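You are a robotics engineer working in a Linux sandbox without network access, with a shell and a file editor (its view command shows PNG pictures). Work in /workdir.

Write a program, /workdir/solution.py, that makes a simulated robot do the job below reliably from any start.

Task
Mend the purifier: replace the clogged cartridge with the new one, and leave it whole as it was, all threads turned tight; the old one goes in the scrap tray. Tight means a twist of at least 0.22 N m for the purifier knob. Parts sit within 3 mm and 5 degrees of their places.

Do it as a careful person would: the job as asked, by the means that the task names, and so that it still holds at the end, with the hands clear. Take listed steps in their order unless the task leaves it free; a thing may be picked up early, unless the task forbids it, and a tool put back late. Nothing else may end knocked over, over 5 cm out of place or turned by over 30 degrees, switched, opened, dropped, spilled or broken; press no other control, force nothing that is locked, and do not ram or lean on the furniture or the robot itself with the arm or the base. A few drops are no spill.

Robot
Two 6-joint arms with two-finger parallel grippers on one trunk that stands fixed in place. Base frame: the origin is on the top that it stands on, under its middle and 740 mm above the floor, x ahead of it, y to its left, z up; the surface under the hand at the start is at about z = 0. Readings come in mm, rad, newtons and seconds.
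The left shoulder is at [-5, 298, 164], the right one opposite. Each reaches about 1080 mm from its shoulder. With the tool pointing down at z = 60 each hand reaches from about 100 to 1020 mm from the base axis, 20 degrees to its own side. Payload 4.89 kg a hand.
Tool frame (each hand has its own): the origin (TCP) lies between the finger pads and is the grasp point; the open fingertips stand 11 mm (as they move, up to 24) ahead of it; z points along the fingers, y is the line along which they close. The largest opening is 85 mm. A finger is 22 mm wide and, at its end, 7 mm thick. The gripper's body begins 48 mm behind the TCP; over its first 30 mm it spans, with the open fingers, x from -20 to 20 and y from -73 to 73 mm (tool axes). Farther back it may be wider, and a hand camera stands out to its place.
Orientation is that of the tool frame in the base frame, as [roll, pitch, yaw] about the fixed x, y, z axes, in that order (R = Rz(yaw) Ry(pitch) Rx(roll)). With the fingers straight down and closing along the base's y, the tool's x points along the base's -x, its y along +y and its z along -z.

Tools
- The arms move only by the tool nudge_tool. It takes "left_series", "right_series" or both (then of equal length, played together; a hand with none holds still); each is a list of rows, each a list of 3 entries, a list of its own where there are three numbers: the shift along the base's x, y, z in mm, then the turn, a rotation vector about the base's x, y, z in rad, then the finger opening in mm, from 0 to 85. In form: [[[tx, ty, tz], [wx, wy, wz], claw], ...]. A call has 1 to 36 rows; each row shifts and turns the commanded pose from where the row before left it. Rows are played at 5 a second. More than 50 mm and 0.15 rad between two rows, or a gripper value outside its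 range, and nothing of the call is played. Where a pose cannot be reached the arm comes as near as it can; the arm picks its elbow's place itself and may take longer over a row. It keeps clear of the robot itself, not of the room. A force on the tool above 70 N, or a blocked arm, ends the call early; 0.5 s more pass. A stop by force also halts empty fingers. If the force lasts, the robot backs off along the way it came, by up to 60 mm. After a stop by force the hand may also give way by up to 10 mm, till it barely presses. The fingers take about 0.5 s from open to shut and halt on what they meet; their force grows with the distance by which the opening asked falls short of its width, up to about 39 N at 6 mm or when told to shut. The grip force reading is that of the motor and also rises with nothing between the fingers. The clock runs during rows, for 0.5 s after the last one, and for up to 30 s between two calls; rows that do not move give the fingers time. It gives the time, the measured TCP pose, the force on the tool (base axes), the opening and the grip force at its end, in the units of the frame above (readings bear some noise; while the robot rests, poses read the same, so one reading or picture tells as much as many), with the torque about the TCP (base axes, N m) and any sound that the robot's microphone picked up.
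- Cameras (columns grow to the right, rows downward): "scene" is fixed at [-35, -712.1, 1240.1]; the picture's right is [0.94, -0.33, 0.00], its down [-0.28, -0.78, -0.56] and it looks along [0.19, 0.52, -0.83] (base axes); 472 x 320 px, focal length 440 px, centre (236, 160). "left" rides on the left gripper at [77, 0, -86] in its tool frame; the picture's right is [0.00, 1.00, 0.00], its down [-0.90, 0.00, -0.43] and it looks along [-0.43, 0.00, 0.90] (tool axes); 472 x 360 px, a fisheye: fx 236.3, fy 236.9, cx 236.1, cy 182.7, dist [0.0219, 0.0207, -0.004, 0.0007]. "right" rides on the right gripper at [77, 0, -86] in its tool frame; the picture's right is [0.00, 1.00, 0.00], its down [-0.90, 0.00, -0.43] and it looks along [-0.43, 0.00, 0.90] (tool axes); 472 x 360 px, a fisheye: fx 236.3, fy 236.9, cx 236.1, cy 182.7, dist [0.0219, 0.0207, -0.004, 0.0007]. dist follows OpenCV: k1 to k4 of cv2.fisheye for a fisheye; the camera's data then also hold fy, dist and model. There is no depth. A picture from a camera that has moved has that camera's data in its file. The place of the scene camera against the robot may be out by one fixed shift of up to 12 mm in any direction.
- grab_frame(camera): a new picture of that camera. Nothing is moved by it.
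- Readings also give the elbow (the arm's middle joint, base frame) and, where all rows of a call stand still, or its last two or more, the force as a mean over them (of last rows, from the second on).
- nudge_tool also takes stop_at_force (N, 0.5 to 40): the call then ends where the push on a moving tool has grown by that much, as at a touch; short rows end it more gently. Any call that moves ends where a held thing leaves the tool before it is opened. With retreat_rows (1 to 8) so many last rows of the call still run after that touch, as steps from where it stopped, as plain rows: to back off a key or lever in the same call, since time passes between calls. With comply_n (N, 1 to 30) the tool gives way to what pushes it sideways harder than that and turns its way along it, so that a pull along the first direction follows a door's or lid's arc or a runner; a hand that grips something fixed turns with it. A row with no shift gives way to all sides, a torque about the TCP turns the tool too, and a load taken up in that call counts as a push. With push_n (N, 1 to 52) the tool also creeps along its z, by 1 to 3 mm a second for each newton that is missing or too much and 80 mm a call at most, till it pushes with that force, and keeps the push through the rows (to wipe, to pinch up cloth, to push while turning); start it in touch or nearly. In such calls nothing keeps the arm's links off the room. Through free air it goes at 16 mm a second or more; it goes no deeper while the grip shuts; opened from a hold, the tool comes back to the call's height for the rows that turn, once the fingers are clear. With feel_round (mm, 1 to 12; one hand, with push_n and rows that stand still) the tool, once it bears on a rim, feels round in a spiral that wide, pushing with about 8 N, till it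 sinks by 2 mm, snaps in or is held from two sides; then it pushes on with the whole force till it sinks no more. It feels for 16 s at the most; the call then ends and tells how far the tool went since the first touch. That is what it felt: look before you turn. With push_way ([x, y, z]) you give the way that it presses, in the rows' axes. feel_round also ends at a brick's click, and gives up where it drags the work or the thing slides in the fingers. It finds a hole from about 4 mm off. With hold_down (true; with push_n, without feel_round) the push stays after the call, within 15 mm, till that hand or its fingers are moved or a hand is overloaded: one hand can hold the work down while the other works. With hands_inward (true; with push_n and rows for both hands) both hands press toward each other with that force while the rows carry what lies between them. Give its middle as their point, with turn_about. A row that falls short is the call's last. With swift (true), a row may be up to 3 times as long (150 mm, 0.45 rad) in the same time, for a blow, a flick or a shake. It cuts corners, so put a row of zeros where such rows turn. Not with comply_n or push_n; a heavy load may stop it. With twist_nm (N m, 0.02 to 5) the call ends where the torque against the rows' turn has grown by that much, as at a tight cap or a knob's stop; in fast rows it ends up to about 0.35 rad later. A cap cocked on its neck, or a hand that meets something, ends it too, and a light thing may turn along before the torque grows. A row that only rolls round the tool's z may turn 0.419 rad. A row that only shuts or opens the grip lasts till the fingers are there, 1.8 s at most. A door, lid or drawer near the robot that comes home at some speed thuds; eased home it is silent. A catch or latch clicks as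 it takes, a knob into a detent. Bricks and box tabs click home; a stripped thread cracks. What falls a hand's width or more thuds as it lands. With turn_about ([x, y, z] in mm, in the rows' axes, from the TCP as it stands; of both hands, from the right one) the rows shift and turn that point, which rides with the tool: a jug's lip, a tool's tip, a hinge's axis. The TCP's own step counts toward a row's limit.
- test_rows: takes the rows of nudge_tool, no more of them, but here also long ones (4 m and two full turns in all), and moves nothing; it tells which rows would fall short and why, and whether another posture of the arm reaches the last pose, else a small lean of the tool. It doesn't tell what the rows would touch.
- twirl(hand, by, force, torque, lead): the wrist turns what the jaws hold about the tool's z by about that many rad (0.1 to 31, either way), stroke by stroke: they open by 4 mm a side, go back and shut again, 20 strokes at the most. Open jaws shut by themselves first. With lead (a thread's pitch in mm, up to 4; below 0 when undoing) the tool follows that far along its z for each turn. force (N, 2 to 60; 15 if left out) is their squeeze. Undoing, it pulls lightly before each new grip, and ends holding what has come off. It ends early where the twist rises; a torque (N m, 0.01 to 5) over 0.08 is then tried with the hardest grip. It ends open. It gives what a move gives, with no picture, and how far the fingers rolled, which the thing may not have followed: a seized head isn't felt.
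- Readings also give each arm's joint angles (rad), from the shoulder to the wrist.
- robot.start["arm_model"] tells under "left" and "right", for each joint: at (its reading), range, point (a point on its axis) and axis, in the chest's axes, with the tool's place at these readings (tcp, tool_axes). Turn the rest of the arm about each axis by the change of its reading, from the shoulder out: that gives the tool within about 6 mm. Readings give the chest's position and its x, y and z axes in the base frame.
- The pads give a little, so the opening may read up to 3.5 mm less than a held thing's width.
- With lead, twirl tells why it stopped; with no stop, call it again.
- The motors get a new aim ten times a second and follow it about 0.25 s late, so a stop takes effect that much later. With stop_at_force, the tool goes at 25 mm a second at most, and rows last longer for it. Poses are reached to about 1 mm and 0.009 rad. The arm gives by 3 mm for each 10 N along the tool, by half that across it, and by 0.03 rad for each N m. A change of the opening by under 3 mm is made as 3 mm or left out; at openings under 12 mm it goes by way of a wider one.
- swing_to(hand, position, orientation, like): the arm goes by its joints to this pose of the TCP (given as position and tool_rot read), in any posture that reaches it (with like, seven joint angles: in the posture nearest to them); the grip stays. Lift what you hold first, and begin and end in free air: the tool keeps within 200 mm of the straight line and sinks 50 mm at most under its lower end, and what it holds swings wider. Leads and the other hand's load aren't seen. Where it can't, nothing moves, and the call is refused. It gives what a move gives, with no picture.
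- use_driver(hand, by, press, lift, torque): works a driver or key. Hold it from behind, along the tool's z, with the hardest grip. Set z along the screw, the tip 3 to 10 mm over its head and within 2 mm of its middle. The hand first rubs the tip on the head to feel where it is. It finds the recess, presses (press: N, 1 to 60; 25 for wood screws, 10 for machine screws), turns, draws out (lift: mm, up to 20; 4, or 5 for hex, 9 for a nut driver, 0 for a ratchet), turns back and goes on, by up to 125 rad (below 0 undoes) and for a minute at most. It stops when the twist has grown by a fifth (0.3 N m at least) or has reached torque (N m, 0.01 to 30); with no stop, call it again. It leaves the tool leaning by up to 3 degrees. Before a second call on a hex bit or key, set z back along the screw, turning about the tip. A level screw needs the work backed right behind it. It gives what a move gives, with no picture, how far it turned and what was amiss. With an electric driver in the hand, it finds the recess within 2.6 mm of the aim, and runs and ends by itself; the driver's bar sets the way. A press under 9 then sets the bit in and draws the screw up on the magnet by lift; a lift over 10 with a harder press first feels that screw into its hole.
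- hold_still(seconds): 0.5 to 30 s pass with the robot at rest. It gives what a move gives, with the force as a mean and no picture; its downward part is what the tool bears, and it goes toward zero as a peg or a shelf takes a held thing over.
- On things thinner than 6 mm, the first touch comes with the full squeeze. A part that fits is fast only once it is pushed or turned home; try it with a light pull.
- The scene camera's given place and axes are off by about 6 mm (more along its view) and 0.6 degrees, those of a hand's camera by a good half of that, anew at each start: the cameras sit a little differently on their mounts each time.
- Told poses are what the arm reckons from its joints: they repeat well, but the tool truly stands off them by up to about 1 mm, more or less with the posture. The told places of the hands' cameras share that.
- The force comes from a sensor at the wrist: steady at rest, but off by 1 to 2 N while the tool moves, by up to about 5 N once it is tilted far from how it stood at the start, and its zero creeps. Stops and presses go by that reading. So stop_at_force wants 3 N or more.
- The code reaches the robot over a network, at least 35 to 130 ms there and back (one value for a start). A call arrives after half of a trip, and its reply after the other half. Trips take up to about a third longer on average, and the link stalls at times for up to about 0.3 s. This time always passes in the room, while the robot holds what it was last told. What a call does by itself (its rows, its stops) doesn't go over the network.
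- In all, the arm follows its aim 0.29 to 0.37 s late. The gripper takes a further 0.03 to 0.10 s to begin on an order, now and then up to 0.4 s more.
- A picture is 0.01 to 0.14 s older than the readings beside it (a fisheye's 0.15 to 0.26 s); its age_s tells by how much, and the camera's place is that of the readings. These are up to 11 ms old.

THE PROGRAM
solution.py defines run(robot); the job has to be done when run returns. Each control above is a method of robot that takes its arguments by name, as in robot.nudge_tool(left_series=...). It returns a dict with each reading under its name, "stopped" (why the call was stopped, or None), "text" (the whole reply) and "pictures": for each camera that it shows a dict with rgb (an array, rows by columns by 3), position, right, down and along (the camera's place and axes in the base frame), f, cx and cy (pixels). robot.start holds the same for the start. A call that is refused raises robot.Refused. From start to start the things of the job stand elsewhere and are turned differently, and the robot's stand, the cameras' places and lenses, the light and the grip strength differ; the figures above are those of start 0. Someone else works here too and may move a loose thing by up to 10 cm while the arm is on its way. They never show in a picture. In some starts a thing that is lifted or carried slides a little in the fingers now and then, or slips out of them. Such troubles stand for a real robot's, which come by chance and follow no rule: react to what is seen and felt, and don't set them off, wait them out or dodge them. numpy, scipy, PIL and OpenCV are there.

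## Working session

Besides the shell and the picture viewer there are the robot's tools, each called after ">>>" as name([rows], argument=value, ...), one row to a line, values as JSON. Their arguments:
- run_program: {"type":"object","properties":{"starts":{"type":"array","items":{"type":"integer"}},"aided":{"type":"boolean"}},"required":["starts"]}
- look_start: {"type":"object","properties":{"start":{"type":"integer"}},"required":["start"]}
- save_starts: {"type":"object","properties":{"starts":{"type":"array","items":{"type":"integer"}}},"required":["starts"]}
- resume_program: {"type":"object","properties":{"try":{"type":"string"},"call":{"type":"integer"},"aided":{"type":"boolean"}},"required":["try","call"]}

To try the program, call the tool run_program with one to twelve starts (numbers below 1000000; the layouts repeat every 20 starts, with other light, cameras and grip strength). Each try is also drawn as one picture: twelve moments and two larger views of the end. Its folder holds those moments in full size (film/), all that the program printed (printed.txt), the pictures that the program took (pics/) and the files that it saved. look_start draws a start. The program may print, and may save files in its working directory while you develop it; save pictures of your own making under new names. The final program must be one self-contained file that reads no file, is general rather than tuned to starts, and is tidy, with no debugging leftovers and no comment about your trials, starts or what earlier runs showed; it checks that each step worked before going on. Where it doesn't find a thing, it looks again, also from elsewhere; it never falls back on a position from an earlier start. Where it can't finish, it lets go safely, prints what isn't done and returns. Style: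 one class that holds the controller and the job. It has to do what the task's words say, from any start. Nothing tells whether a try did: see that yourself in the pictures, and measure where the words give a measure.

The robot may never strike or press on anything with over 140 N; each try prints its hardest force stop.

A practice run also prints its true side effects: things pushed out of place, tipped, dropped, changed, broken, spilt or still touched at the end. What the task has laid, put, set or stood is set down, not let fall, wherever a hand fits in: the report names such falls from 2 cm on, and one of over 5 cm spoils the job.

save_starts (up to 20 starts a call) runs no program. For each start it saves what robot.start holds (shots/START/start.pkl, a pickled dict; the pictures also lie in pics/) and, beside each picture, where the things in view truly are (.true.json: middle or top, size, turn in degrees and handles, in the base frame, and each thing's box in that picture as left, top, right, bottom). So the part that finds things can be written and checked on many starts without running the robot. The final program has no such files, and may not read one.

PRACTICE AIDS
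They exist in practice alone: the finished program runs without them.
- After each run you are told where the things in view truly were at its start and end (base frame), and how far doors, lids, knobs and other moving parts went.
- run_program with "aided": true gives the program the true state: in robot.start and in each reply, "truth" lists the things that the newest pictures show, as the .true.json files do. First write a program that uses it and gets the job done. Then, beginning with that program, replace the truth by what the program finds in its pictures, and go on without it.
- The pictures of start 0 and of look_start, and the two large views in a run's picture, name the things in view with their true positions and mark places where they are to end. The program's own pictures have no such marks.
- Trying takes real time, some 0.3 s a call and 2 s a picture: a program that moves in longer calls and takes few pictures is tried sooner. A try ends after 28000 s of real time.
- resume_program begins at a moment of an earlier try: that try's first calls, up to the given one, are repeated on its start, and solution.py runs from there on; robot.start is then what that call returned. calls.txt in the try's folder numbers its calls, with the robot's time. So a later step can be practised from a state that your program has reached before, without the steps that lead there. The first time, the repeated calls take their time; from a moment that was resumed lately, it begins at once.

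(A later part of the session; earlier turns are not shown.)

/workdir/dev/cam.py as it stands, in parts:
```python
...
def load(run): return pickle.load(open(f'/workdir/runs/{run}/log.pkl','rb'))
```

```bash
cd /workdir; head -42 runs/008_start2/printed.txt | cut -c1-150
```

```text
[0.979, 0.159, 0.0, 1.904, 2.066, 1.574, -1.555]
grip 60 t 394.4 [235.4, -80.2, 156.6] [3.138, -0.004, 0.607] F [0.3, 0.3, -1.5] T [-0.05, 0.04, 0.02] w 60.5 0.0 None
go [234.8 -80.6 156. ] t 398.2 [234.8, -80.4, 155.6] [-3.136, -0.002, 2.146] F [0.6, -0.1, -1.0] T [0.01, 0.06, 0.02] w 60.5 0.1 None
go [234.8 -80.6 156. ] t 401.5 [234.3, -80.5, 156.6] [3.14, 0.0, 3.136] F [0.8, 0.5, -0.6] T [-0.07, 0.08, 0.02] w 60.5 0.1 None
[-0.03, 0.05, 0.01]
grip 0 t 405.0 [234.3, -80.4, 156.9] [3.14, 0.0, 3.135] F [-0.2, 2.5, 3.1] T [0.21, 0.16, -0.04] w 35.2 33.9 None
     purifier knob [235.0, -80.0, 142.0] -35.0 0
0 3.131 [-0.4, -0.08, -0.14] [-0.1, 1.7, -0.3] 35.2 
1 3.122 [0.27, 0.07, 0.07] [0.9, -1.1, -0.3] 35.2 
2 3.114 [-0.25, -0.07, 0.0] [1.0, -0.7, -0.4] 35.2 
3 3.102 [-0.37, -0.11, 0.0] [0.4, 0.2, -0.5] 35.2 
     purifier knob [235.0, -80.0, 142.0] -35.0 0
4 3.093 [-0.44, -0.14, -0.11] [0.3, 3.8, -0.5] 34.8 
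5 3.084 [-0.31, -0.08, -0.01] [0.2, 4.0, -0.5] 34.8 
6 3.074 [-0.03, -0.02, 0.11] [0.2, 3.5, -0.6] 34.8 
7 3.061 [-0.36, -0.08, -0.01] [-0.5, 5.5, -0.6] 34.8 
     purifier knob [235.0, -80.0, 142.0] -35.0 0
8 3.053 [0.35, 0.07, 0.0] [-0.5, 4.5, 1.1] 34.8 
9 3.044 [-0.11, -0.02, 0.08] [-2.9, 4.2, -0.6] 34.5 
10 3.034 [0.08, 0.09, 0.11] [-3.7, 6.1, 2.4] 34.5 
11 3.023 [-0.11, -0.1, 0.07] [-0.1, 4.0, -0.5] 34.5 
     purifier knob [235.0, -80.0, 142.0] -35.0 0
12 2.965 [0.09, 0.08, 0.15] [-0.6, 4.9, 0.4] 33.5 
13 2.909 [-0.16, -0.05, 0.38] [-1.2, 1.8, 0.2] 33.5 
14 2.85 [0.45, 0.0, 0.49] [-0.7, 3.5, 0.4] 33.5 
15 2.794 [0.34, -0.06, 0.53] [-1.1, 3.9, 0.4] 33.5 
     purifier knob [235.0, -80.0, 142.0] -43.0 0
16 2.739 [0.2, 0.06, 0.64] [-0.2, 4.2, 0.2] 33.5 
17 2.679 [0.48, -0.18, 0.61] [-0.9, 4.2, 1.1] 33.5 
18 2.621 [-0.25, -0.02, 0.52] [-0.2, 3.8, -0.9] 33.5 
19 2.56 [-0.42, 0.23, 0.51] [-0.1, 5.1, -1.2] 33.5 
     purifier knob [235.0, -80.0, 142.0] -54.0 0
20 2.499 [0.02, 0.29, 0.64] [0.2, 3.5, -1.2] 33.5 
21 2.44 [0.13, -0.23, 0.76] [0.3, 3.4, -1.0] 34.5 
22 2.375 [0.1, -0.19, 0.67] [-0.4, 5.3, -0.9] 34.8 
23 2.316 [-0.05, -0.1, 0.43] [1.5, 2.4, -0.6] 35.2 
     purifier knob [235.0, -80.0, 142.0] -58.0 0
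24 2.255 [0.01, -0.08, 0.61] [2.1, 3.7, -1.1] 35.6 
25 2.194 [-0.04, -0.21, 0.38] [1.2, 3.2, -0.8] 35.6 
26 2.131 [0.09, -0.1, 0.45] [0.5, 5.1, -1.4] 36.0 
27 2.068 [-0.02, -0.15, 0.25] [1.1, 1.7, -1.4] 35.6 
     purifier knob [235.0, -80.0, 142.0] -58.0 0
```

```bash
cd /workdir && ls -la . dev dev/src runs && cat dev/src/a_head.py && cat dev/src/c_vision.py
```

```text
.:
total 36
drwxr-xr-x  7 agent agent 4096 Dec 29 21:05 .
drwxr-xr-x 22 root  root  4096 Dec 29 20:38 ..
drwxr-xr-x  3 agent agent 4096 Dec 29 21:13 dev
drwxr-xr-x  2 agent agent 4096 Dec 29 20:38 pics
drwxr-xr-x  9 agent agent 4096 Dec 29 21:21 runs
drwxr-xr-x 22 agent agent 4096 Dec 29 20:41 shots
-rw-r--r--  1 agent agent 2826 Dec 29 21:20 solution.py
drwxr-xr-x  3 agent agent 4096 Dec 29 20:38 start0

dev:
total 28
drwxr-xr-x 3 agent agent 4096 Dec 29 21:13 .
drwxr-xr-x 7 agent agent 4096 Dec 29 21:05 ..
-rw-r--r-- 1 agent agent 1761 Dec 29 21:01 cam.py
-rw-r--r-- 1 agent agent 2030 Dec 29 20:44 explib.py
-rw-r--r-- 1 agent agent  956 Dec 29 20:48 mont.py
-rw-r--r-- 1 agent agent 1565 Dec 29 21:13 off.py
drwxr-xr-x 2 agent agent 4096 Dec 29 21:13 src

dev/src:
total 24
drwxr-xr-x 2 agent agent  4096 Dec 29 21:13 .
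drwxr-xr-x 3 agent agent  4096 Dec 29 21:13 ..
-rw-r--r-- 1 agent agent  1481 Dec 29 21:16 a_head.py
-rw-r--r-- 1 agent agent 12023 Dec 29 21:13 c_vision.py

runs:
total 36
drwxr-xr-x 9 agent agent 4096 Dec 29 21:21 .
drwxr-xr-x 7 agent agent 4096 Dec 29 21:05 ..
drwxr-xr-x 4 agent agent 4096 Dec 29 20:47 002_start2
drwxr-xr-x 4 agent agent 4096 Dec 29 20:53 003_start2
drwxr-xr-x 4 agent agent 4096 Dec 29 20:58 004_start2
drwxr-xr-x 4 agent agent 4096 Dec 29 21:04 005_start2
drwxr-xr-x 4 agent agent 4096 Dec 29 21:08 006_start2
drwxr-xr-x 4 agent agent 4096 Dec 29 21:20 007_start2
drwxr-xr-x 4 agent agent 4096 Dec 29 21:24 008_start2
"""Replace the cartridge of a counter-top water purifier.

One hand undoes the knob, sets knob and housing aside, takes the clogged cartridge to the scrap
tray, fits the new one and closes the purifier again. The other arm waits folded away and only
helps with a part that lies beyond the working hand's reach. Everything is found with the hand
cameras, by fitting the outlines of the known shapes. Lengths are in mm, angles in rad.
"""
from types import SimpleNamespace as Record

import cv2
import numpy as np
from scipy.spatial.transform import Rotation

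X, Y, Z = np.eye(3)
STILL = [0.0, 0.0, 0.0]

# The loose parts. A shape is a stack of circles (height over the part's middle, radius) in the
# part's colour; seat is the height of its foot in the purifier; hold is where the TCP takes it,
# over its middle.
CAPS = [[(41, 20.2), (47.5, 20.7)], [(-47.5, 20.7), (-41, 20.2)]]
PARTS = {
    'knob': Record(radius=18, height=20, seat=132, hold=14, colour='dark',
                   shapes=[[(-10, 16.3), (3.7, 18.2), (10, 12.6)]]),
    'housing': Record(radius=29, height=108, seat=24, hold=38, colour='blue',
                      shapes=[[(-54, 28.8), (50.7, 28.8), (54, 25.9)]]),
    'clogged cartridge': Record(radius=21, height=95, seat=24, hold=40, colour='green', shapes=CAPS),
    'new cartridge': Record(radius=21, height=95, seat=24, hold=40, colour='green', shapes=CAPS),
}
KNOB, HOUSING, OLD, NEW = PARTS

WOOD = np.array([200.0, 170.0, 120.0])


class PurifierJob:
    # ------------------------------------------------------------------ cameras

    def make_view(self, hand, picture, position, rotation, opening):
        """A hand camera's picture with its colours evened out and the own fingers masked."""
        left, _, right = np.linalg.svd(np.column_stack([picture[k] for k in ('right', 'down', 'along')]))
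        rgb = picture['rgb'].astype(np.float32)
        warm = (rgb[..., 0] > 1.12 * rgb[..., 2]) & (rgb[..., 1] > 0.68 * rgb[..., 0]) & (rgb[..., 0] > 50)
        if warm.mean() > 0.1:
            gain = WOOD / np.median(rgb[warm], axis=0)
            rgb *= np.clip(gain, 0.85 * gain.mean(), 1.15 * gain.mean()).astype(np.float32)
        view = Record(hand=hand, lens=picture, origin=np.array(picture['position']), axes=left @ right, rgb=rgb)
        red, green, blue = cv2.split(cv2.GaussianBlur(rgb, (0, 0), 0.7))
        bright, dim = np.maximum(np.maximum(red, green), blue), np.minimum(np.minimum(red, green), blue)
        view.shade = {'blue': blue - red, 'green': np.minimum(green - red, green - blue), 'dark': -bright}
        view.mask = {
            'blue': (blue > 1.45 * red + 12) & (blue > 1.25 * green),
            'green': (green > 1.1 * red + 4) & (green > 1.15 * blue + 4),
            'dark': (bright < 105) & (bright - dim < 45),
            'red': (red > 2.1 * green + 10) & (red > 2.1 * blue + 10),
            'white': (dim > 110) & (blue > 0.8 * red) & (red > 0.8 * blue),
            'wood': (red > 80) & (green > 0.72 * red) & (green < 0.97 * red) & (blue < 0.78 * red) & (blue > 0.33 * red),
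        }
        rows, columns = np.indices(rgb.shape[:2])
        blind = (np.hypot(columns - picture['cx'], rows - picture['cy']) > 258).astype(np.uint8)
        for box in self.hand_boxes(opening)[:-2]:
            pixels = self.project(view, position + self.box_points(box, 10) @ rotation.T)
            cv2.fillConvexPoly(blind, cv2.convexHull(np.round(pixels).astype(np.int32)), 1)
        view.clear = cv2.dilate(blind, np.ones((5, 5), np.uint8)) == 0
        return view

    def camera(self, view, change=np.zeros(6)):
        """The camera's place and axes, with the correction of its mount."""
        mount = self.mount[view.hand] + change
        return view.origin + view.axes @ mount[:3], view.axes @ self.turn(mount[3:])

    @staticmethod
    def turn(vector):
        return cv2.Rodrigues(np.asarray(vector, float))[0]

    @staticmethod
    def distortion(lens, angle):
        return 1 + sum(k * angle ** (2 * i + 2) for i, k in enumerate(lens['dist']))

    def project(self, view, points, change=np.zeros(6)):
        origin, axes = self.camera(view, change)
        local, lens = (points - origin) @ axes, view.lens
        off = np.hypot(local[..., 0], local[..., 1]) + 1e-9
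        angle = np.minimum(np.arctan2(off, local[..., 2]), 1.6)
        scale = angle * self.distortion(lens, angle) / off
        return local[..., :2] * scale[..., None] * [lens['f'], lens['fy']] + [lens['cx'], lens['cy']]

    def unproject(self, view, pixels, height):
        """Where the rays through these pixels meet a level plane."""
        origin, axes = self.camera(view)
        lens = view.lens
        flat = (pixels - np.array([lens['cx'], lens['cy']])) / [lens['f'], lens['fy']]
        off = angle = np.linalg.norm(flat, axis=-1, keepdims=True) + 1e-9
        for _ in range(6):
            angle = off / self.distortion(lens, angle)
        rays = np.concatenate([flat / off * np.sin(angle), np.cos(angle)], axis=-1) @ axes.T
        return origin + rays * (height - origin[2]) / np.minimum(rays[..., 2:], -0.05)

    @staticmethod
    def sample(image, pixels):
        pixels = np.asarray(pixels, np.float32)
        grid = pixels.reshape(-1, 1, 2) if pixels.ndim == 2 else pixels
        values = cv2.remap(image.astype(np.float32, copy=False), grid, None, cv2.INTER_LINEAR)
        return values.reshape(pixels.shape[:-1] + image.shape[2:])

    # ------------------------------------------------------------------ outlines of the parts

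    @staticmethod
    def across(axis):
        """Two unit vectors square to an axis and to each other."""
        first = np.cross(axis, Y if abs(axis[1]) < 0.8 else X)
        first /= np.linalg.norm(first)
        return first, np.cross(axis, first)

    @staticmethod
    def pierces(origin, points, middle, axis, radius, half):
        """Whether the lines of sight to these points pass through a cylinder."""
        start, rays = origin - middle, points - origin
        rise = rays @ axis + 1e-9
        ends = np.sort((np.array([[-half], [half]]) - start @ axis) / rise, axis=0)
        first, last = np.maximum(ends[0], 0), np.minimum(ends[1], 1)
        start, rays = start - (start @ axis) * axis, rays - rise[:, None] * axis
        nearest = np.clip(-(rays @ start) / (np.sum(rays ** 2, axis=1) + 1e-9), first, last)
        return (first < last) & (np.linalg.norm(start + nearest[:, None] * rays, axis=1) < radius)

    def outline(self, view, name, pose):
        """The points of a part's outline in a view, their pixels and normals, and which are in sight."""
        part, origin = PARTS[name], self.camera(view)[0]
        angles = np.linspace(0, 2 * np.pi, 48, endpoint=False)[:, None]
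        first, second = self.across(pose.axis)
        ring = np.cos(angles) * first + np.sin(angles) * second
        sight = (pose.middle - origin) / np.linalg.norm(pose.middle - origin)
        plane = np.array(self.across(sight)).T
        points, normals = [], []
        for shape in part.shapes:
            corners = np.vstack([pose.middle + height * pose.axis + radius * ring for height, radius in shape])
            flat = (corners - origin) @ plane / np.maximum((corners - origin) @ sight, 1)[:, None]
            hull = corners[cv2.convexHull((1000 * flat).astype(np.float32), returnPoints=False)[:, 0]]
            loop = np.vstack([hull, hull[:1]])
            way = np.r_[0, np.cumsum(np.linalg.norm(np.diff(self.project(view, loop), axis=0), axis=1))]
            stops = np.linspace(0, way[-1], 72, endpoint=False)
            loop = np.column_stack([np.interp(stops, way, loop[:, i]) for i in range(3)])
            pixels = self.project(view, loop)
            normal = (np.roll(pixels, -1, axis=0) - np.roll(pixels, 1, axis=0))[:, ::-1] * [1, -1]
            normal *= np.sign(np.sum(normal * (pixels - pixels.mean(axis=0))))
            points.append(loop)
            normals.append(normal / (np.linalg.norm(normal, axis=1, keepdims=True) + 1e-9))
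        points, normals = np.vstack(points), np.vstack(normals)
        pixels = self.project(view, points)
        seen = self.sample(view.clear, pixels) > 0.99
        seen &= ~self.pierces(origin, points, pose.middle, pose.axis, part.radius - 1.5, part.height / 2 - 6.5)
        own = seen.sum()
        for solid in self.screens(name):
            seen &= ~self.pierces(origin, points, *solid)
        return Record(points=points[seen], pixels=pixels[seen], normals=normals[seen], share=seen.sum() / len(seen), own=own)

    def screens(self, name):
        """The cylinders that can hide a part: the other parts and the purifier's foot."""
        solids = [(pose.middle, pose.axis, PARTS[other].radius + 2, PARTS[other].height / 2 + 1)
                  for other, pose in self.poses.items()
                  if other != name and pose is not None and not (name == HOUSING and self.within(pose, HOUSING, other))]
        if self.centre is not None:
            solids += [(self.centre + 12 * Z, Z, 62, 11), (self.centre + 28 * Z, Z, 37, 9)]
        return solids

    def within(self, pose, name, other):
        return other in (OLD, NEW) and self.centre is not None and np.linalg.norm((pose.middle - self.centre)[:2]) < 10

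    def edges(self, view, name, outline, reach):
        """How far out along each normal the part's colour ends in the picture, and whether it does."""
        colour = PARTS[name].colour
        steps = np.arange(-reach - 1.5, reach + 1.6, 0.5)
        lines = outline.pixels[:, None] + steps[:, None] * outline.normals[:, None]
        shade = self.sample(view.shade[colour], lines)
        inside = self.sample(view.mask[colour], lines)
        fall = shade[:, :-4] - shade[:, 4:]
        backed = np.maximum(inside[:, :-4], inside[:, 1:-3]) > 0.3
        merit = np.where(backed, 1.0, 0.35) * fall * np.exp(-0.5 * (steps[2:-2] / reach) ** 2)
        best, index = np.clip(merit.argmax(axis=1), 1, fall.shape[1] - 2), np.arange(len(fall))
        before, peak, after = (fall[index, best + i] for i in (-1, 0, 1))
        fine = np.clip(0.25 * (after - before) / np.maximum(2 * peak - before - after, 1e-3), -0.5, 0.5)
        return steps[2:-2][best] + fine, peak > 9, backed[index, best]

    def agreement(self, view, name, pose, slack=1.5):
        """The share of the visible outline that the picture bears out, and the share that is visible."""
        outline = self.outline(view, name, pose)
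        if len(outline.points) < 12:
            return 0.0, 0.0
        offset, found, backed = self.edges(view, name, outline, slack + 1.5)
        return np.mean((found & (np.abs(offset) < slack)) * np.where(backed, 1.0, 0.6)), outline.share

    def fit(self, views, name, pose, shifts, tilts=(), mount=(), reaches=(10, 6, 4, 2.5, 2.5)):
        """Fit a part's pose to the views. Each of shifts, tilts and mount lists the ways in which
        the middle, the axis and the camera's mount are free, scaled to how far they may be off."""
        ways = np.array([np.r_[way, np.zeros(9)] for way in shifts] + [np.r_[STILL, way, np.zeros(6)] for way in tilts]
                        + [np.r_[np.zeros(6), way] for way in mount])
        total = np.zeros(len(ways))
        for reach in reaches:
            system, error = np.eye(len(ways)), -total
            for view in views:
                outline = self.outline(view, name, pose)
                if len(outline.points) < 12:
                    continue
                offset, found, _ = self.edges(view, name, outline, reach)
                slopes = []
                for way in 1e-3 * ways:
                    moved = outline.points + way[:3] + np.cross(way[3:6], outline.points - pose.middle)
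                    slopes.append(1e3 * np.sum((self.project(view, moved, way[6:]) - outline.pixels) * outline.normals, axis=1))
                slopes = np.array(slopes)
                weight = found / (1 + (offset / (0.35 * reach)) ** 2)
                system += (slopes * weight) @ slopes.T
                error = error + (slopes * weight) @ offset
            step = np.linalg.solve(system, error)
            total += step
            change = step @ ways
            pose = Record(middle=pose.middle + change[:3], axis=self.turn(change[3:6]) @ pose.axis)
            self.mount[views[0].hand] = self.mount[views[0].hand] + change[6:]
        return pose

    @staticmethod
    def hand_boxes(opening):
        """The gripper as boxes in the tool frame (low and high corner); body and camera come last."""
        half = opening / 2
        tip = np.sqrt(57 ** 2 - (half - 5) ** 2) - 32
        finger = [((-11, half, tip - 20), (11, half + 8, tip)),
                  ((-11, half, tip - 40), (11, half + 14, tip - 20)),
                  ((-18, half - 2, tip - 62), (18, half + 24, tip - 38)),
                  ((-19, min(half, 22), -64), (19, half + 31, min(tip - 52, -44)))]
        mirrored = [((low[0], -high[1], low[2]), (high[0], -low[1], high[2])) for low, high in finger]
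        span = 63 + 0.12 * opening
        return finger + mirrored + [((-20, -span, -78), (20, span, -62)),
                                    ((-40, -48, -150), (40, 48, -72)), ((40, -16, -120), (98, 16, -83))]

    @staticmethod
    def box_points(box, spacing):
        sides = [np.linspace(low, high, int((high - low) / spacing) + 2) for low, high in zip(*box)]
        points = np.stack(np.meshgrid(*sides), axis=-1).reshape(-1, 3)
        return points[np.sum((points == box[0]) | (points == box[1]), axis=1) >= 2]
```

```bash
cd /workdir && cat dev/explib.py && cat dev/off.py && cat dev/mont.py && cat solution.py | head -120
```

```text
import numpy as np, pickle, time
from scipy.spatial.transform import Rotation as Rot
def down(yaw):
    return Rot.from_euler('z',yaw)*Rot.from_euler('xyz',[np.pi,0,np.pi])
class X:
    def __init__(s,robot):
        s.r=robot; s.st=robot.start; s.claw={'left':85.,'right':85.}; s.n=0; s.log=[]
    def upd(s,rep,show=False):
        if 'left_position' in rep: s.st=rep
        if show: print(rep['text'])
        return rep
    def pose(s,h):
        return np.array(s.st[h+'_position'],float),Rot.from_euler('xyz',s.st[h+'_tool_rot'])
    def rows(s,h,p,R=None,step=40,claw=None):
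        p0,R0=s.pose(h)
        d=np.array(p,float)-p0; w=(R*R0.inv()).as_rotvec() if R is not None else np.zeros(3)
        n=int(max(1,np.ceil(np.linalg.norm(d)/step),np.ceil(np.linalg.norm(w)/0.14)))
        if claw is not None: s.claw[h]=claw
        return [[list(map(float,d/n)),list(map(float,w/n)),s.claw[h]] for _ in range(n)]
    def nudge(s,h,rows,show=False,**k):
        return s.upd(s.r.nudge_tool(**{h+'_series':rows},**k),show)
    def go(s,h,p,R=None,step=40,claw=None,show=False,fine=0,**k):
        rows=s.rows(h,p,R,step,claw)
        while rows:
            rep=s.nudge(h,rows[:36],show,**k); rows=rows[36:]
            if rep['stopped']: break
        for _ in range(fine):
            rep=s.nudge(h,s.rows(h,p,R),show)
        s.brief(h,'go %s'%np.round(p,1))
        return rep
    def brief(s,h,t=''):
        st=s.st
        print(t,'t',st['time'],st[h+'_position'],st[h+'_tool_rot'],'F',st[h+'_contact_force'],'T',st[h+'_ft_torque'],'w',st[h+'_grip_width'],st[h+'_gripper_force'],st['stopped'])
    def grip(s,h,w,n=2,show=False):
        s.claw[h]=w
        rep=s.nudge(h,[[[0,0,0],[0,0,0],w]]*n,show); s.brief(h,'grip %s'%w); return rep
    def pic(s,c,tag=''):
        rep=s.r.grab_frame(camera=c)
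        s.log.append(dict(tag=tag,cam=c,pic=rep['pictures'][c],truth=rep.get('truth'),st={k:v for k,v in s.st.items() if k not in('pictures','text')}))
        pickle.dump(s.log,open('log.pkl','wb'))
        return rep
import sys,pickle,glob,numpy as np,cv2
from PIL import Image
np.set_printoptions(precision=2,suppress=True,linewidth=200)
src=''.join(open(f).read() for f in sorted(glob.glob('/workdir/dev/src/[a-y]_*.py')))
exec(compile(src,'src','exec'))
def blank():
    j=PurifierJob.__new__(PurifierJob); j.mount={'left':np.zeros(6),'right':np.zeros(6)}; j.poses={}; j.centre=None; j.leaflet=None; j.tray=None
    return j
def load(run): return pickle.load(open(glob.glob(f'/workdir/runs/{run}*/log.pkl')[0],'rb'))
def view(j,e):
    h=e['cam'];st=e['st']
    return j.make_view(h,e['pic'],np.array(st[h+'_position']),Rotation.from_euler('xyz',st[h+'_tool_rot']).as_matrix(),st[h+'_grip_width'])
def draw(j,v,items,s=2,crop=None):
    im=np.clip(v.rgb,0,255).astype(np.uint8); im=cv2.resize(im,None,fx=s,fy=s,interpolation=cv2.INTER_CUBIC)
    c=cv2.resize(v.clear.astype(np.uint8),None,fx=s,fy=s,interpolation=cv2.INTER_NEAREST)
    cs,_=cv2.findContours(c,cv2.RETR_LIST,cv2.CHAIN_APPROX_NONE); cv2.drawContours(im,cs,-1,(255,255,0),1)
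    for n,p in items:
        o=j.outline(v,n,p)
        for u in o.pixels: cv2.circle(im,tuple(np.round((u+.5)*s-.5).astype(int)),1,(255,0,255),-1)
    if crop: im=im[int(crop[1]*s):int(crop[3]*s),int(crop[0]*s):int(crop[2]*s)]
    return im
def sheet(ims,cols,out='/tmp/m.png'):
    H=max(i.shape[0] for i in ims);W=max(i.shape[1] for i in ims)
    M=np.zeros((H*((len(ims)+cols-1)//cols),W*cols,3),np.uint8)
    for k,i in enumerate(ims): M[k//cols*H:k//cols*H+i.shape[0],k%cols*W:k%cols*W+i.shape[1]]=i
    Image.fromarray(M).save(out)
import sys
from PIL import Image, ImageDraw
def mont(files,out,cols=3,scale=1.0,crop=None):
    ims=[Image.open(f).convert('RGB') for f in files]
    if crop: ims=[i.crop(crop) for i in ims]
    W=int(max(i.width for i in ims)*scale);H=int(max(i.height for i in ims)*scale)
    rows=(len(ims)+cols-1)//cols
    M=Image.new('RGB',(W*cols,H*rows))
    for k,(i,f) in enumerate(zip(ims,files)):
        i=i.resize((int(i.width*scale),int(i.height*scale)),Image.BICUBIC)
        ImageDraw.Draw(i).text((2,2),f.split('/')[-1],fill=(255,0,255))
        M.paste(i,((k%cols)*W,(k//cols)*H))
    M.save(out)
if __name__=='__main__':
    import argparse
    a=argparse.ArgumentParser();a.add_argument('f',nargs='+');a.add_argument('-c',type=int,default=3);a.add_argument('-s',type=float,default=1);a.add_argument('-k',default=None);a.add_argument('-o',default='/tmp/m.png')
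    a=a.parse_args(); mont(a.f,a.o,a.c,a.s,tuple(map(int,a.k.split(','))) if a.k else None)
import numpy as np, pickle, time
from scipy.spatial.transform import Rotation as Rot
def down(yaw):
    return Rot.from_euler('z',yaw)*Rot.from_euler('xyz',[np.pi,0,np.pi])
class X:
    def __init__(s,robot):
        s.r=robot; s.st=robot.start; s.claw={'left':85.,'right':85.}; s.n=0; s.log=[]
    def upd(s,rep,show=False):
        if 'left_position' in rep: s.st=rep
        if show: print(rep['text'])
        return rep
    def pose(s,h):
        return np.array(s.st[h+'_position'],float),Rot.from_euler('xyz',s.st[h+'_tool_rot'])
    def rows(s,h,p,R=None,step=40,claw=None):
        p0,R0=s.pose(h)
        d=np.array(p,float)-p0; w=(R*R0.inv()).as_rotvec() if R is not None else np.zeros(3)
        n=int(max(1,np.ceil(np.linalg.norm(d)/step),np.ceil(np.linalg.norm(w)/0.14)))
        if claw is not None: s.claw[h]=claw
        return [[list(map(float,d/n)),list(map(float,w/n)),s.claw[h]] for _ in range(n)]
    def nudge(s,h,rows,show=False,**k):
        return s.upd(s.r.nudge_tool(**{h+'_series':rows},**k),show)
    def go(s,h,p,R=None,step=40,claw=None,show=False,fine=0,**k):
        rows=s.rows(h,p,R,step,claw)
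        while rows:
            rep=s.nudge(h,rows[:36],show,**k); rows=rows[36:]
            if rep['stopped']: break
        for _ in range(fine):
            rep=s.nudge(h,s.rows(h,p,R),show)
        s.brief(h,'go %s'%np.round(p,1))
        return rep
    def brief(s,h,t=''):
        st=s.st
        print(t,'t',st['time'],st[h+'_position'],st[h+'_tool_rot'],'F',st[h+'_contact_force'],'T',st[h+'_ft_torque'],'w',st[h+'_grip_width'],st[h+'_gripper_force'],st['stopped'])
    def grip(s,h,w,n=2,show=False):
        s.claw[h]=w
        rep=s.nudge(h,[[[0,0,0],[0,0,0],w]]*n,show); s.brief(h,'grip %s'%w); return rep
    def pic(s,c,tag=''):
        rep=s.r.grab_frame(camera=c)
        s.log.append(dict(tag=tag,cam=c,pic=rep['pictures'][c],truth=rep.get('truth'),st={k:v for k,v in s.st.items() if k not in('pictures','text')}))
        pickle.dump(s.log,open('log.pkl','wb'))
        return rep
def run(robot):
    x=X(robot)
    P=np.array([234.8,-80.6,0])
    h='left'; x.claw[h]=60
    def tr(rep):
        for t in rep['truth']:
            if 'knob' in t['name']: print('    ',t['name'],t['centre'],t['yaw'],t['tilt'])
    print(x.st['left_joint angles'])
    x.grip(h,60)
    x.go(h,P+[0,0,156],down(-1),fine=1);x.go(h,P+[0,0,156],down(0),fine=1)
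    print(robot.hold_still(seconds=1)['left_ft_torque'])
    x.grip(h,0,4);tr(x.pic(h,'tw'))
    for i in range(40):
        rep=x.nudge(h,[[[0,0,0],[0,0,-0.01 if i<12 else -0.06],0]]+[[[0,0,0],[0,0,0],0]]*2);print(i,rep['left_tool_rot'][2],rep['left_ft_torque'],rep['left_contact_force'],rep['left_grip_width'],rep['text'].split('1.0]]')[-1].replace('\n',' | '))
        if i%4==3: tr(x.pic(h,'tw'))
    x.grip(h,60);x.go(h,P+[0,0,200])
```

View /workdir/start0/pics/000_scene.png

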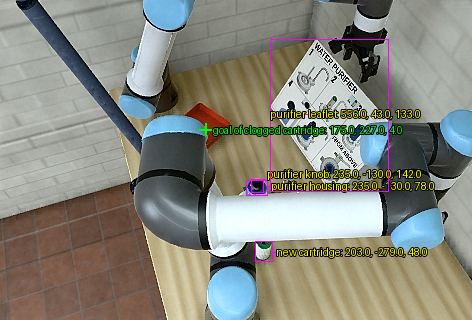

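```bash
cd /workdir && ls shots/0 shots/0/pics; cat shots/0/pics/000_scene.true.json; python3 - <<'E'
import pickle
s=pickle.load(open('shots/0/start.pkl','rb'))
print(s.keys()); print(s['arm_model']); print(s['text'])
print({k:v for k,v in s['pictures']['left'].items() if k!='rgb'})
E
ls runs/003_start2 runs/003_start2/pics | head -80; cat dev/cam.py
```

```text
shots/0:
pics
start.pkl

shots/0/pics:
000_left.json
000_left.png
000_left.true.json
000_right.json
000_right.png
000_right.true.json
000_scene.json
000_scene.png
000_scene.true.json
{"time_s": 0.0, "things": [{"name": "new cartridge", "centre": [203.0, -279.0, 48.0], "size": [42.0, 42.0, 95.0], "yaw": 102.0, "tilt": 0, "foot_top_z": [0.0, 95.0], "box": [255, 241, 272, 261]}, {"name": "purifier housing", "centre": [235.0, -130.0, 78.0], "size": [58.0, 58.0, 108.0], "yaw": -90.0, "tilt": 0, "foot_top_z": [24.0, 132.0], "box": [246, 180, 267, 195]}, {"name": "purifier knob", "centre": [235.0, -130.0, 142.0], "size": [36.0, 36.0, 20.0], "yaw": -90.0, "tilt": 0, "foot_top_z": [132.0, 152.0], "box": [251, 179, 263, 192]}, {"name": "scrap tray", "top": [175.0, 227.0, 4.0], "size": [140.0, 120.0], "yaw": 120.0}, {"name": "purifier leaflet", "centre": [556.0, 43.0, 133.0], "size": [420.0, 193.0, 265.0], "yaw": -83.0, "tilt": 0, "foot_top_z": [0.0, 265.0], "box": [270, 39, 388, 191]}]}dict_keys(['stopped', 'text', 'time', 'left_position', 'left_tool_rot', 'left_contact_force', 'left_ft_torque', 'left_grip_width', 'left_gripper_force', 'left_joint angles', 'left_elbow', 'right_position', 'right_tool_rot', 'right_contact_force', 'right_ft_torque', 'right_grip_width', 'right_gripper_force', 'right_joint angles', 'right_elbow', 'chest position', 'chest axes', 'pictures', 'arm_model'])
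{'left': {'at': [0.48695, 0.36181, 0.00017, 1.05784, 1.4193, 1.57027, 0.48869], 'range': [[-2.96706, 2.96706], [-1.65806, 1.95477], [0.0, 0.0], [0.03491, 2.86234], [-1.15192, 4.76475], [-2.96706, 2.96706], [-3.05433, 3.05433]], 'point': [[60.0, 420.0, 0.0], [-4.6, 298.0, 0.0], [-4.6, 298.0, 0.0], [189.7, 343.4, 397.5], [532.2, 162.1, 456.5], [472.7, 49.8, 456.5], [561.1, 3.0, 356.5]], 'axis': [[0.0, 0.0, -1.0], [0.4679, 0.8838, 0.0], [0.0, 0.0, 0.0], [0.4679, 0.8838, 0.0], [-0.4679, -0.8838, 0.0], [0.8838, -0.4679, -0.0004], [0.0006, 0.0003, 1.0]], 'slides': [False, False, False, False, False, False, False], 'tcp': [561.0, 3.0, 214.4], 'tool_axes': [[-1.0, -0.0017, 0.0006], [-0.0017, 1.0, -0.0003], [-0.0006, -0.0003, -1.0]]}, 'right': {'at': [-0.34994, -0.2597, 0.0, 1.70117, 1.44164, 1.57097, -0.35133], 'range': [[-2.96706, 2.96706], [-1.65806, 1.95477], [0.0, 0.0], [0.03491, 2.86234], [-1.15192, 4.76475], [-2.96706, 2.96706], [-3.05433, 3.05433]], 'point': [[60.0, -420.0, 0.0], [107.3, -290.4, 0.0], [107.3, -290.4, 0.0], [-40.1, -376.0, 410.8], [325.0, -509.3, 461.4], [368.6, -390.0, 461.4], [462.5, -424.3, 361.4]], 'axis': [[0.0, 0.0, 1.0], [0.3428, 0.9394, 0.0], [0.0, 0.0, 0.0], [0.3428, 0.9394, 0.0], [-0.3428, -0.9394, 0.0], [-0.9394, 0.3428, -0.0002], [0.0001, -0.0002, -1.0]], 'slides': [False, False, False, False, False, False, False], 'tcp': [462.5, -424.3, 219.3], 'tool_axes': [[-1.0, -0.0014, -0.0001], [-0.0014, 1.0, -0.0002], [0.0001, -0.0002, -1.0]]}}
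time: 0.0
left_position: [561.0, 3.3, 378.3]
left_tool_rot: [-3.141, 0.0, -3.14]
left_contact_force: [0.0, -0.3, -0.1]
left_ft_torque: [0.04, 0.0, 0.0]
left_grip_width: 85.1
left_gripper_force: 0.0
left_joint angles: [0.487, 0.361, 0.0, 1.058, 1.419, 1.571, 0.489]
left_elbow: [190.0, 343.0, 561.9]
right_position: [462.7, -424.1, 383.3]
right_tool_rot: [-3.141, 0.0, -3.14]
right_contact_force: [-0.1, 0.0, 0.0]
right_ft_torque: [0.0, -0.01, 0.0]
right_grip_width: 85.1
right_gripper_force: 0.1
right_joint angles: [-0.349, -0.26, 0.0, 1.702, 1.442, 1.571, -0.351]
right_elbow: [-40.0, -376.0, 575.1]
chest position: [0.0, 0.1, 164.0]
chest axes: [[1.0, 0.0004, 0.0], [-0.0004, 1.0, 0.0], [0.0, 0.0, 1.0]]
{'position': array([483.5,   2.9, 465. ]), 'right': array([-0.0018,  1.    , -0.0017]), 'down': array([0.9034, 0.0023, 0.4287]), 'along': array([ 4.287e-01, -6.000e-04, -9.034e-01]), 'f': 236.3, 'cx': 236.1, 'cy': 182.7, 'fy': 236.9, 'dist': array([ 0.0219,  0.0207, -0.004 ,  0.0007]), 'model': 'fisheye', 'age_s': 0.22}
runs/003_start2:
calls.txt
film
film.png
log.pkl
pics
printed.txt
solution.py

runs/003_start2/pics:
041_left.json
041_left.png
045_left.json
045_left.png
047_left.json
047_left.png
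051_left.json
051_left.png
056_left.json
056_left.png
060_left.json
060_left.png
062_left.json
062_left.png
065_left.json
065_left.png
067_left.json
067_left.png
069_left.json
069_left.png
073_left.json
073_left.png
075_left.json
075_left.png
079_left.json
079_left.png
084_left.json
084_left.png
085_scene.json
085_scene.png
089_left.json
089_left.png
091_left.json
091_left.png
093_left.json
093_left.png
095_left.json
095_left.png
097_left.json
097_left.png
101_left.json
101_left.png
103_left.json
103_left.png
106_left.json
106_left.png
111_left.json
111_left.png
112_scene.json
112_scene.png
115_left.json
115_left.png
119_left.json
119_left.png
import numpy as np, pickle, cv2
from scipy.spatial.transform import Rotation as Rot
class Cam:
    def __init__(s,p,dt=(0,0,0),dr=(0,0,0)):
        s.p=p; s.rgb=p['rgb']
        A=np.array([p['right'],p['down'],p['along']]).T
        u,_,v=np.linalg.svd(A);A=u@v
        s.o=np.array(p['position'])+A@np.array(dt); s.A=A@Rot.from_rotvec(dr).as_matrix()
    def proj(s,X):
        c=(np.asarray(X,float)-s.o)@s.A; p=s.p
        if p.get('model')!='fisheye':
            return np.stack([p['f']*c[...,0]/c[...,2]+p['cx'],p['f']*c[...,1]/c[...,2]+p['cy']],-1)
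        r=np.hypot(c[...,0],c[...,1])+1e-9; t=np.arctan2(r,c[...,2]);k=p['dist'];t2=t*t
        td=t*(1+t2*(k[0]+t2*(k[1]+t2*(k[2]+t2*k[3]))))
        return np.stack([p['f']*td*c[...,0]/r+p['cx'],p['fy']*td*c[...,1]/r+p['cy']],-1)
    def ray(s,uv):
        p=s.p;uv=np.asarray(uv,float)
        if p.get('model')!='fisheye':
            d=np.stack([(uv[...,0]-p['cx'])/p['f'],(uv[...,1]-p['cy'])/p['f'],np.ones(uv.shape[:-1])],-1)
            return (d/np.linalg.norm(d,axis=-1,keepdims=True))@s.A.T
        a=(uv[...,0]-p['cx'])/p['f'];b=(uv[...,1]-p['cy'])/p['fy'];td=np.hypot(a,b)+1e-9;t=td.copy();k=p['dist']
        for _ in range(8):
            t2=t*t;t=td/(1+t2*(k[0]+t2*(k[1]+t2*(k[2]+t2*k[3]))))
        return np.stack([np.sin(t)*a/td,np.sin(t)*b/td,np.cos(t)],-1)@s.A.T
    def onz(s,uv,z):
        d=s.ray(uv);return s.o+d*((z-s.o[2])/d[...,2:3])
    def warp(s,c,e1,e2,half,res):
        g=np.arange(-half,half+1e-6,res); U,V=np.meshgrid(g,g)
        uv=s.proj(np.array(c)+U[...,None]*np.array(e1)+V[...,None]*np.array(e2)).astype(np.float32)
        return cv2.remap(s.rgb,uv[...,0],uv[...,1],cv2.INTER_CUBIC)
def load(run): return pickle.load(open(f'/workdir/runs/{run}/log.pkl','rb'))
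```

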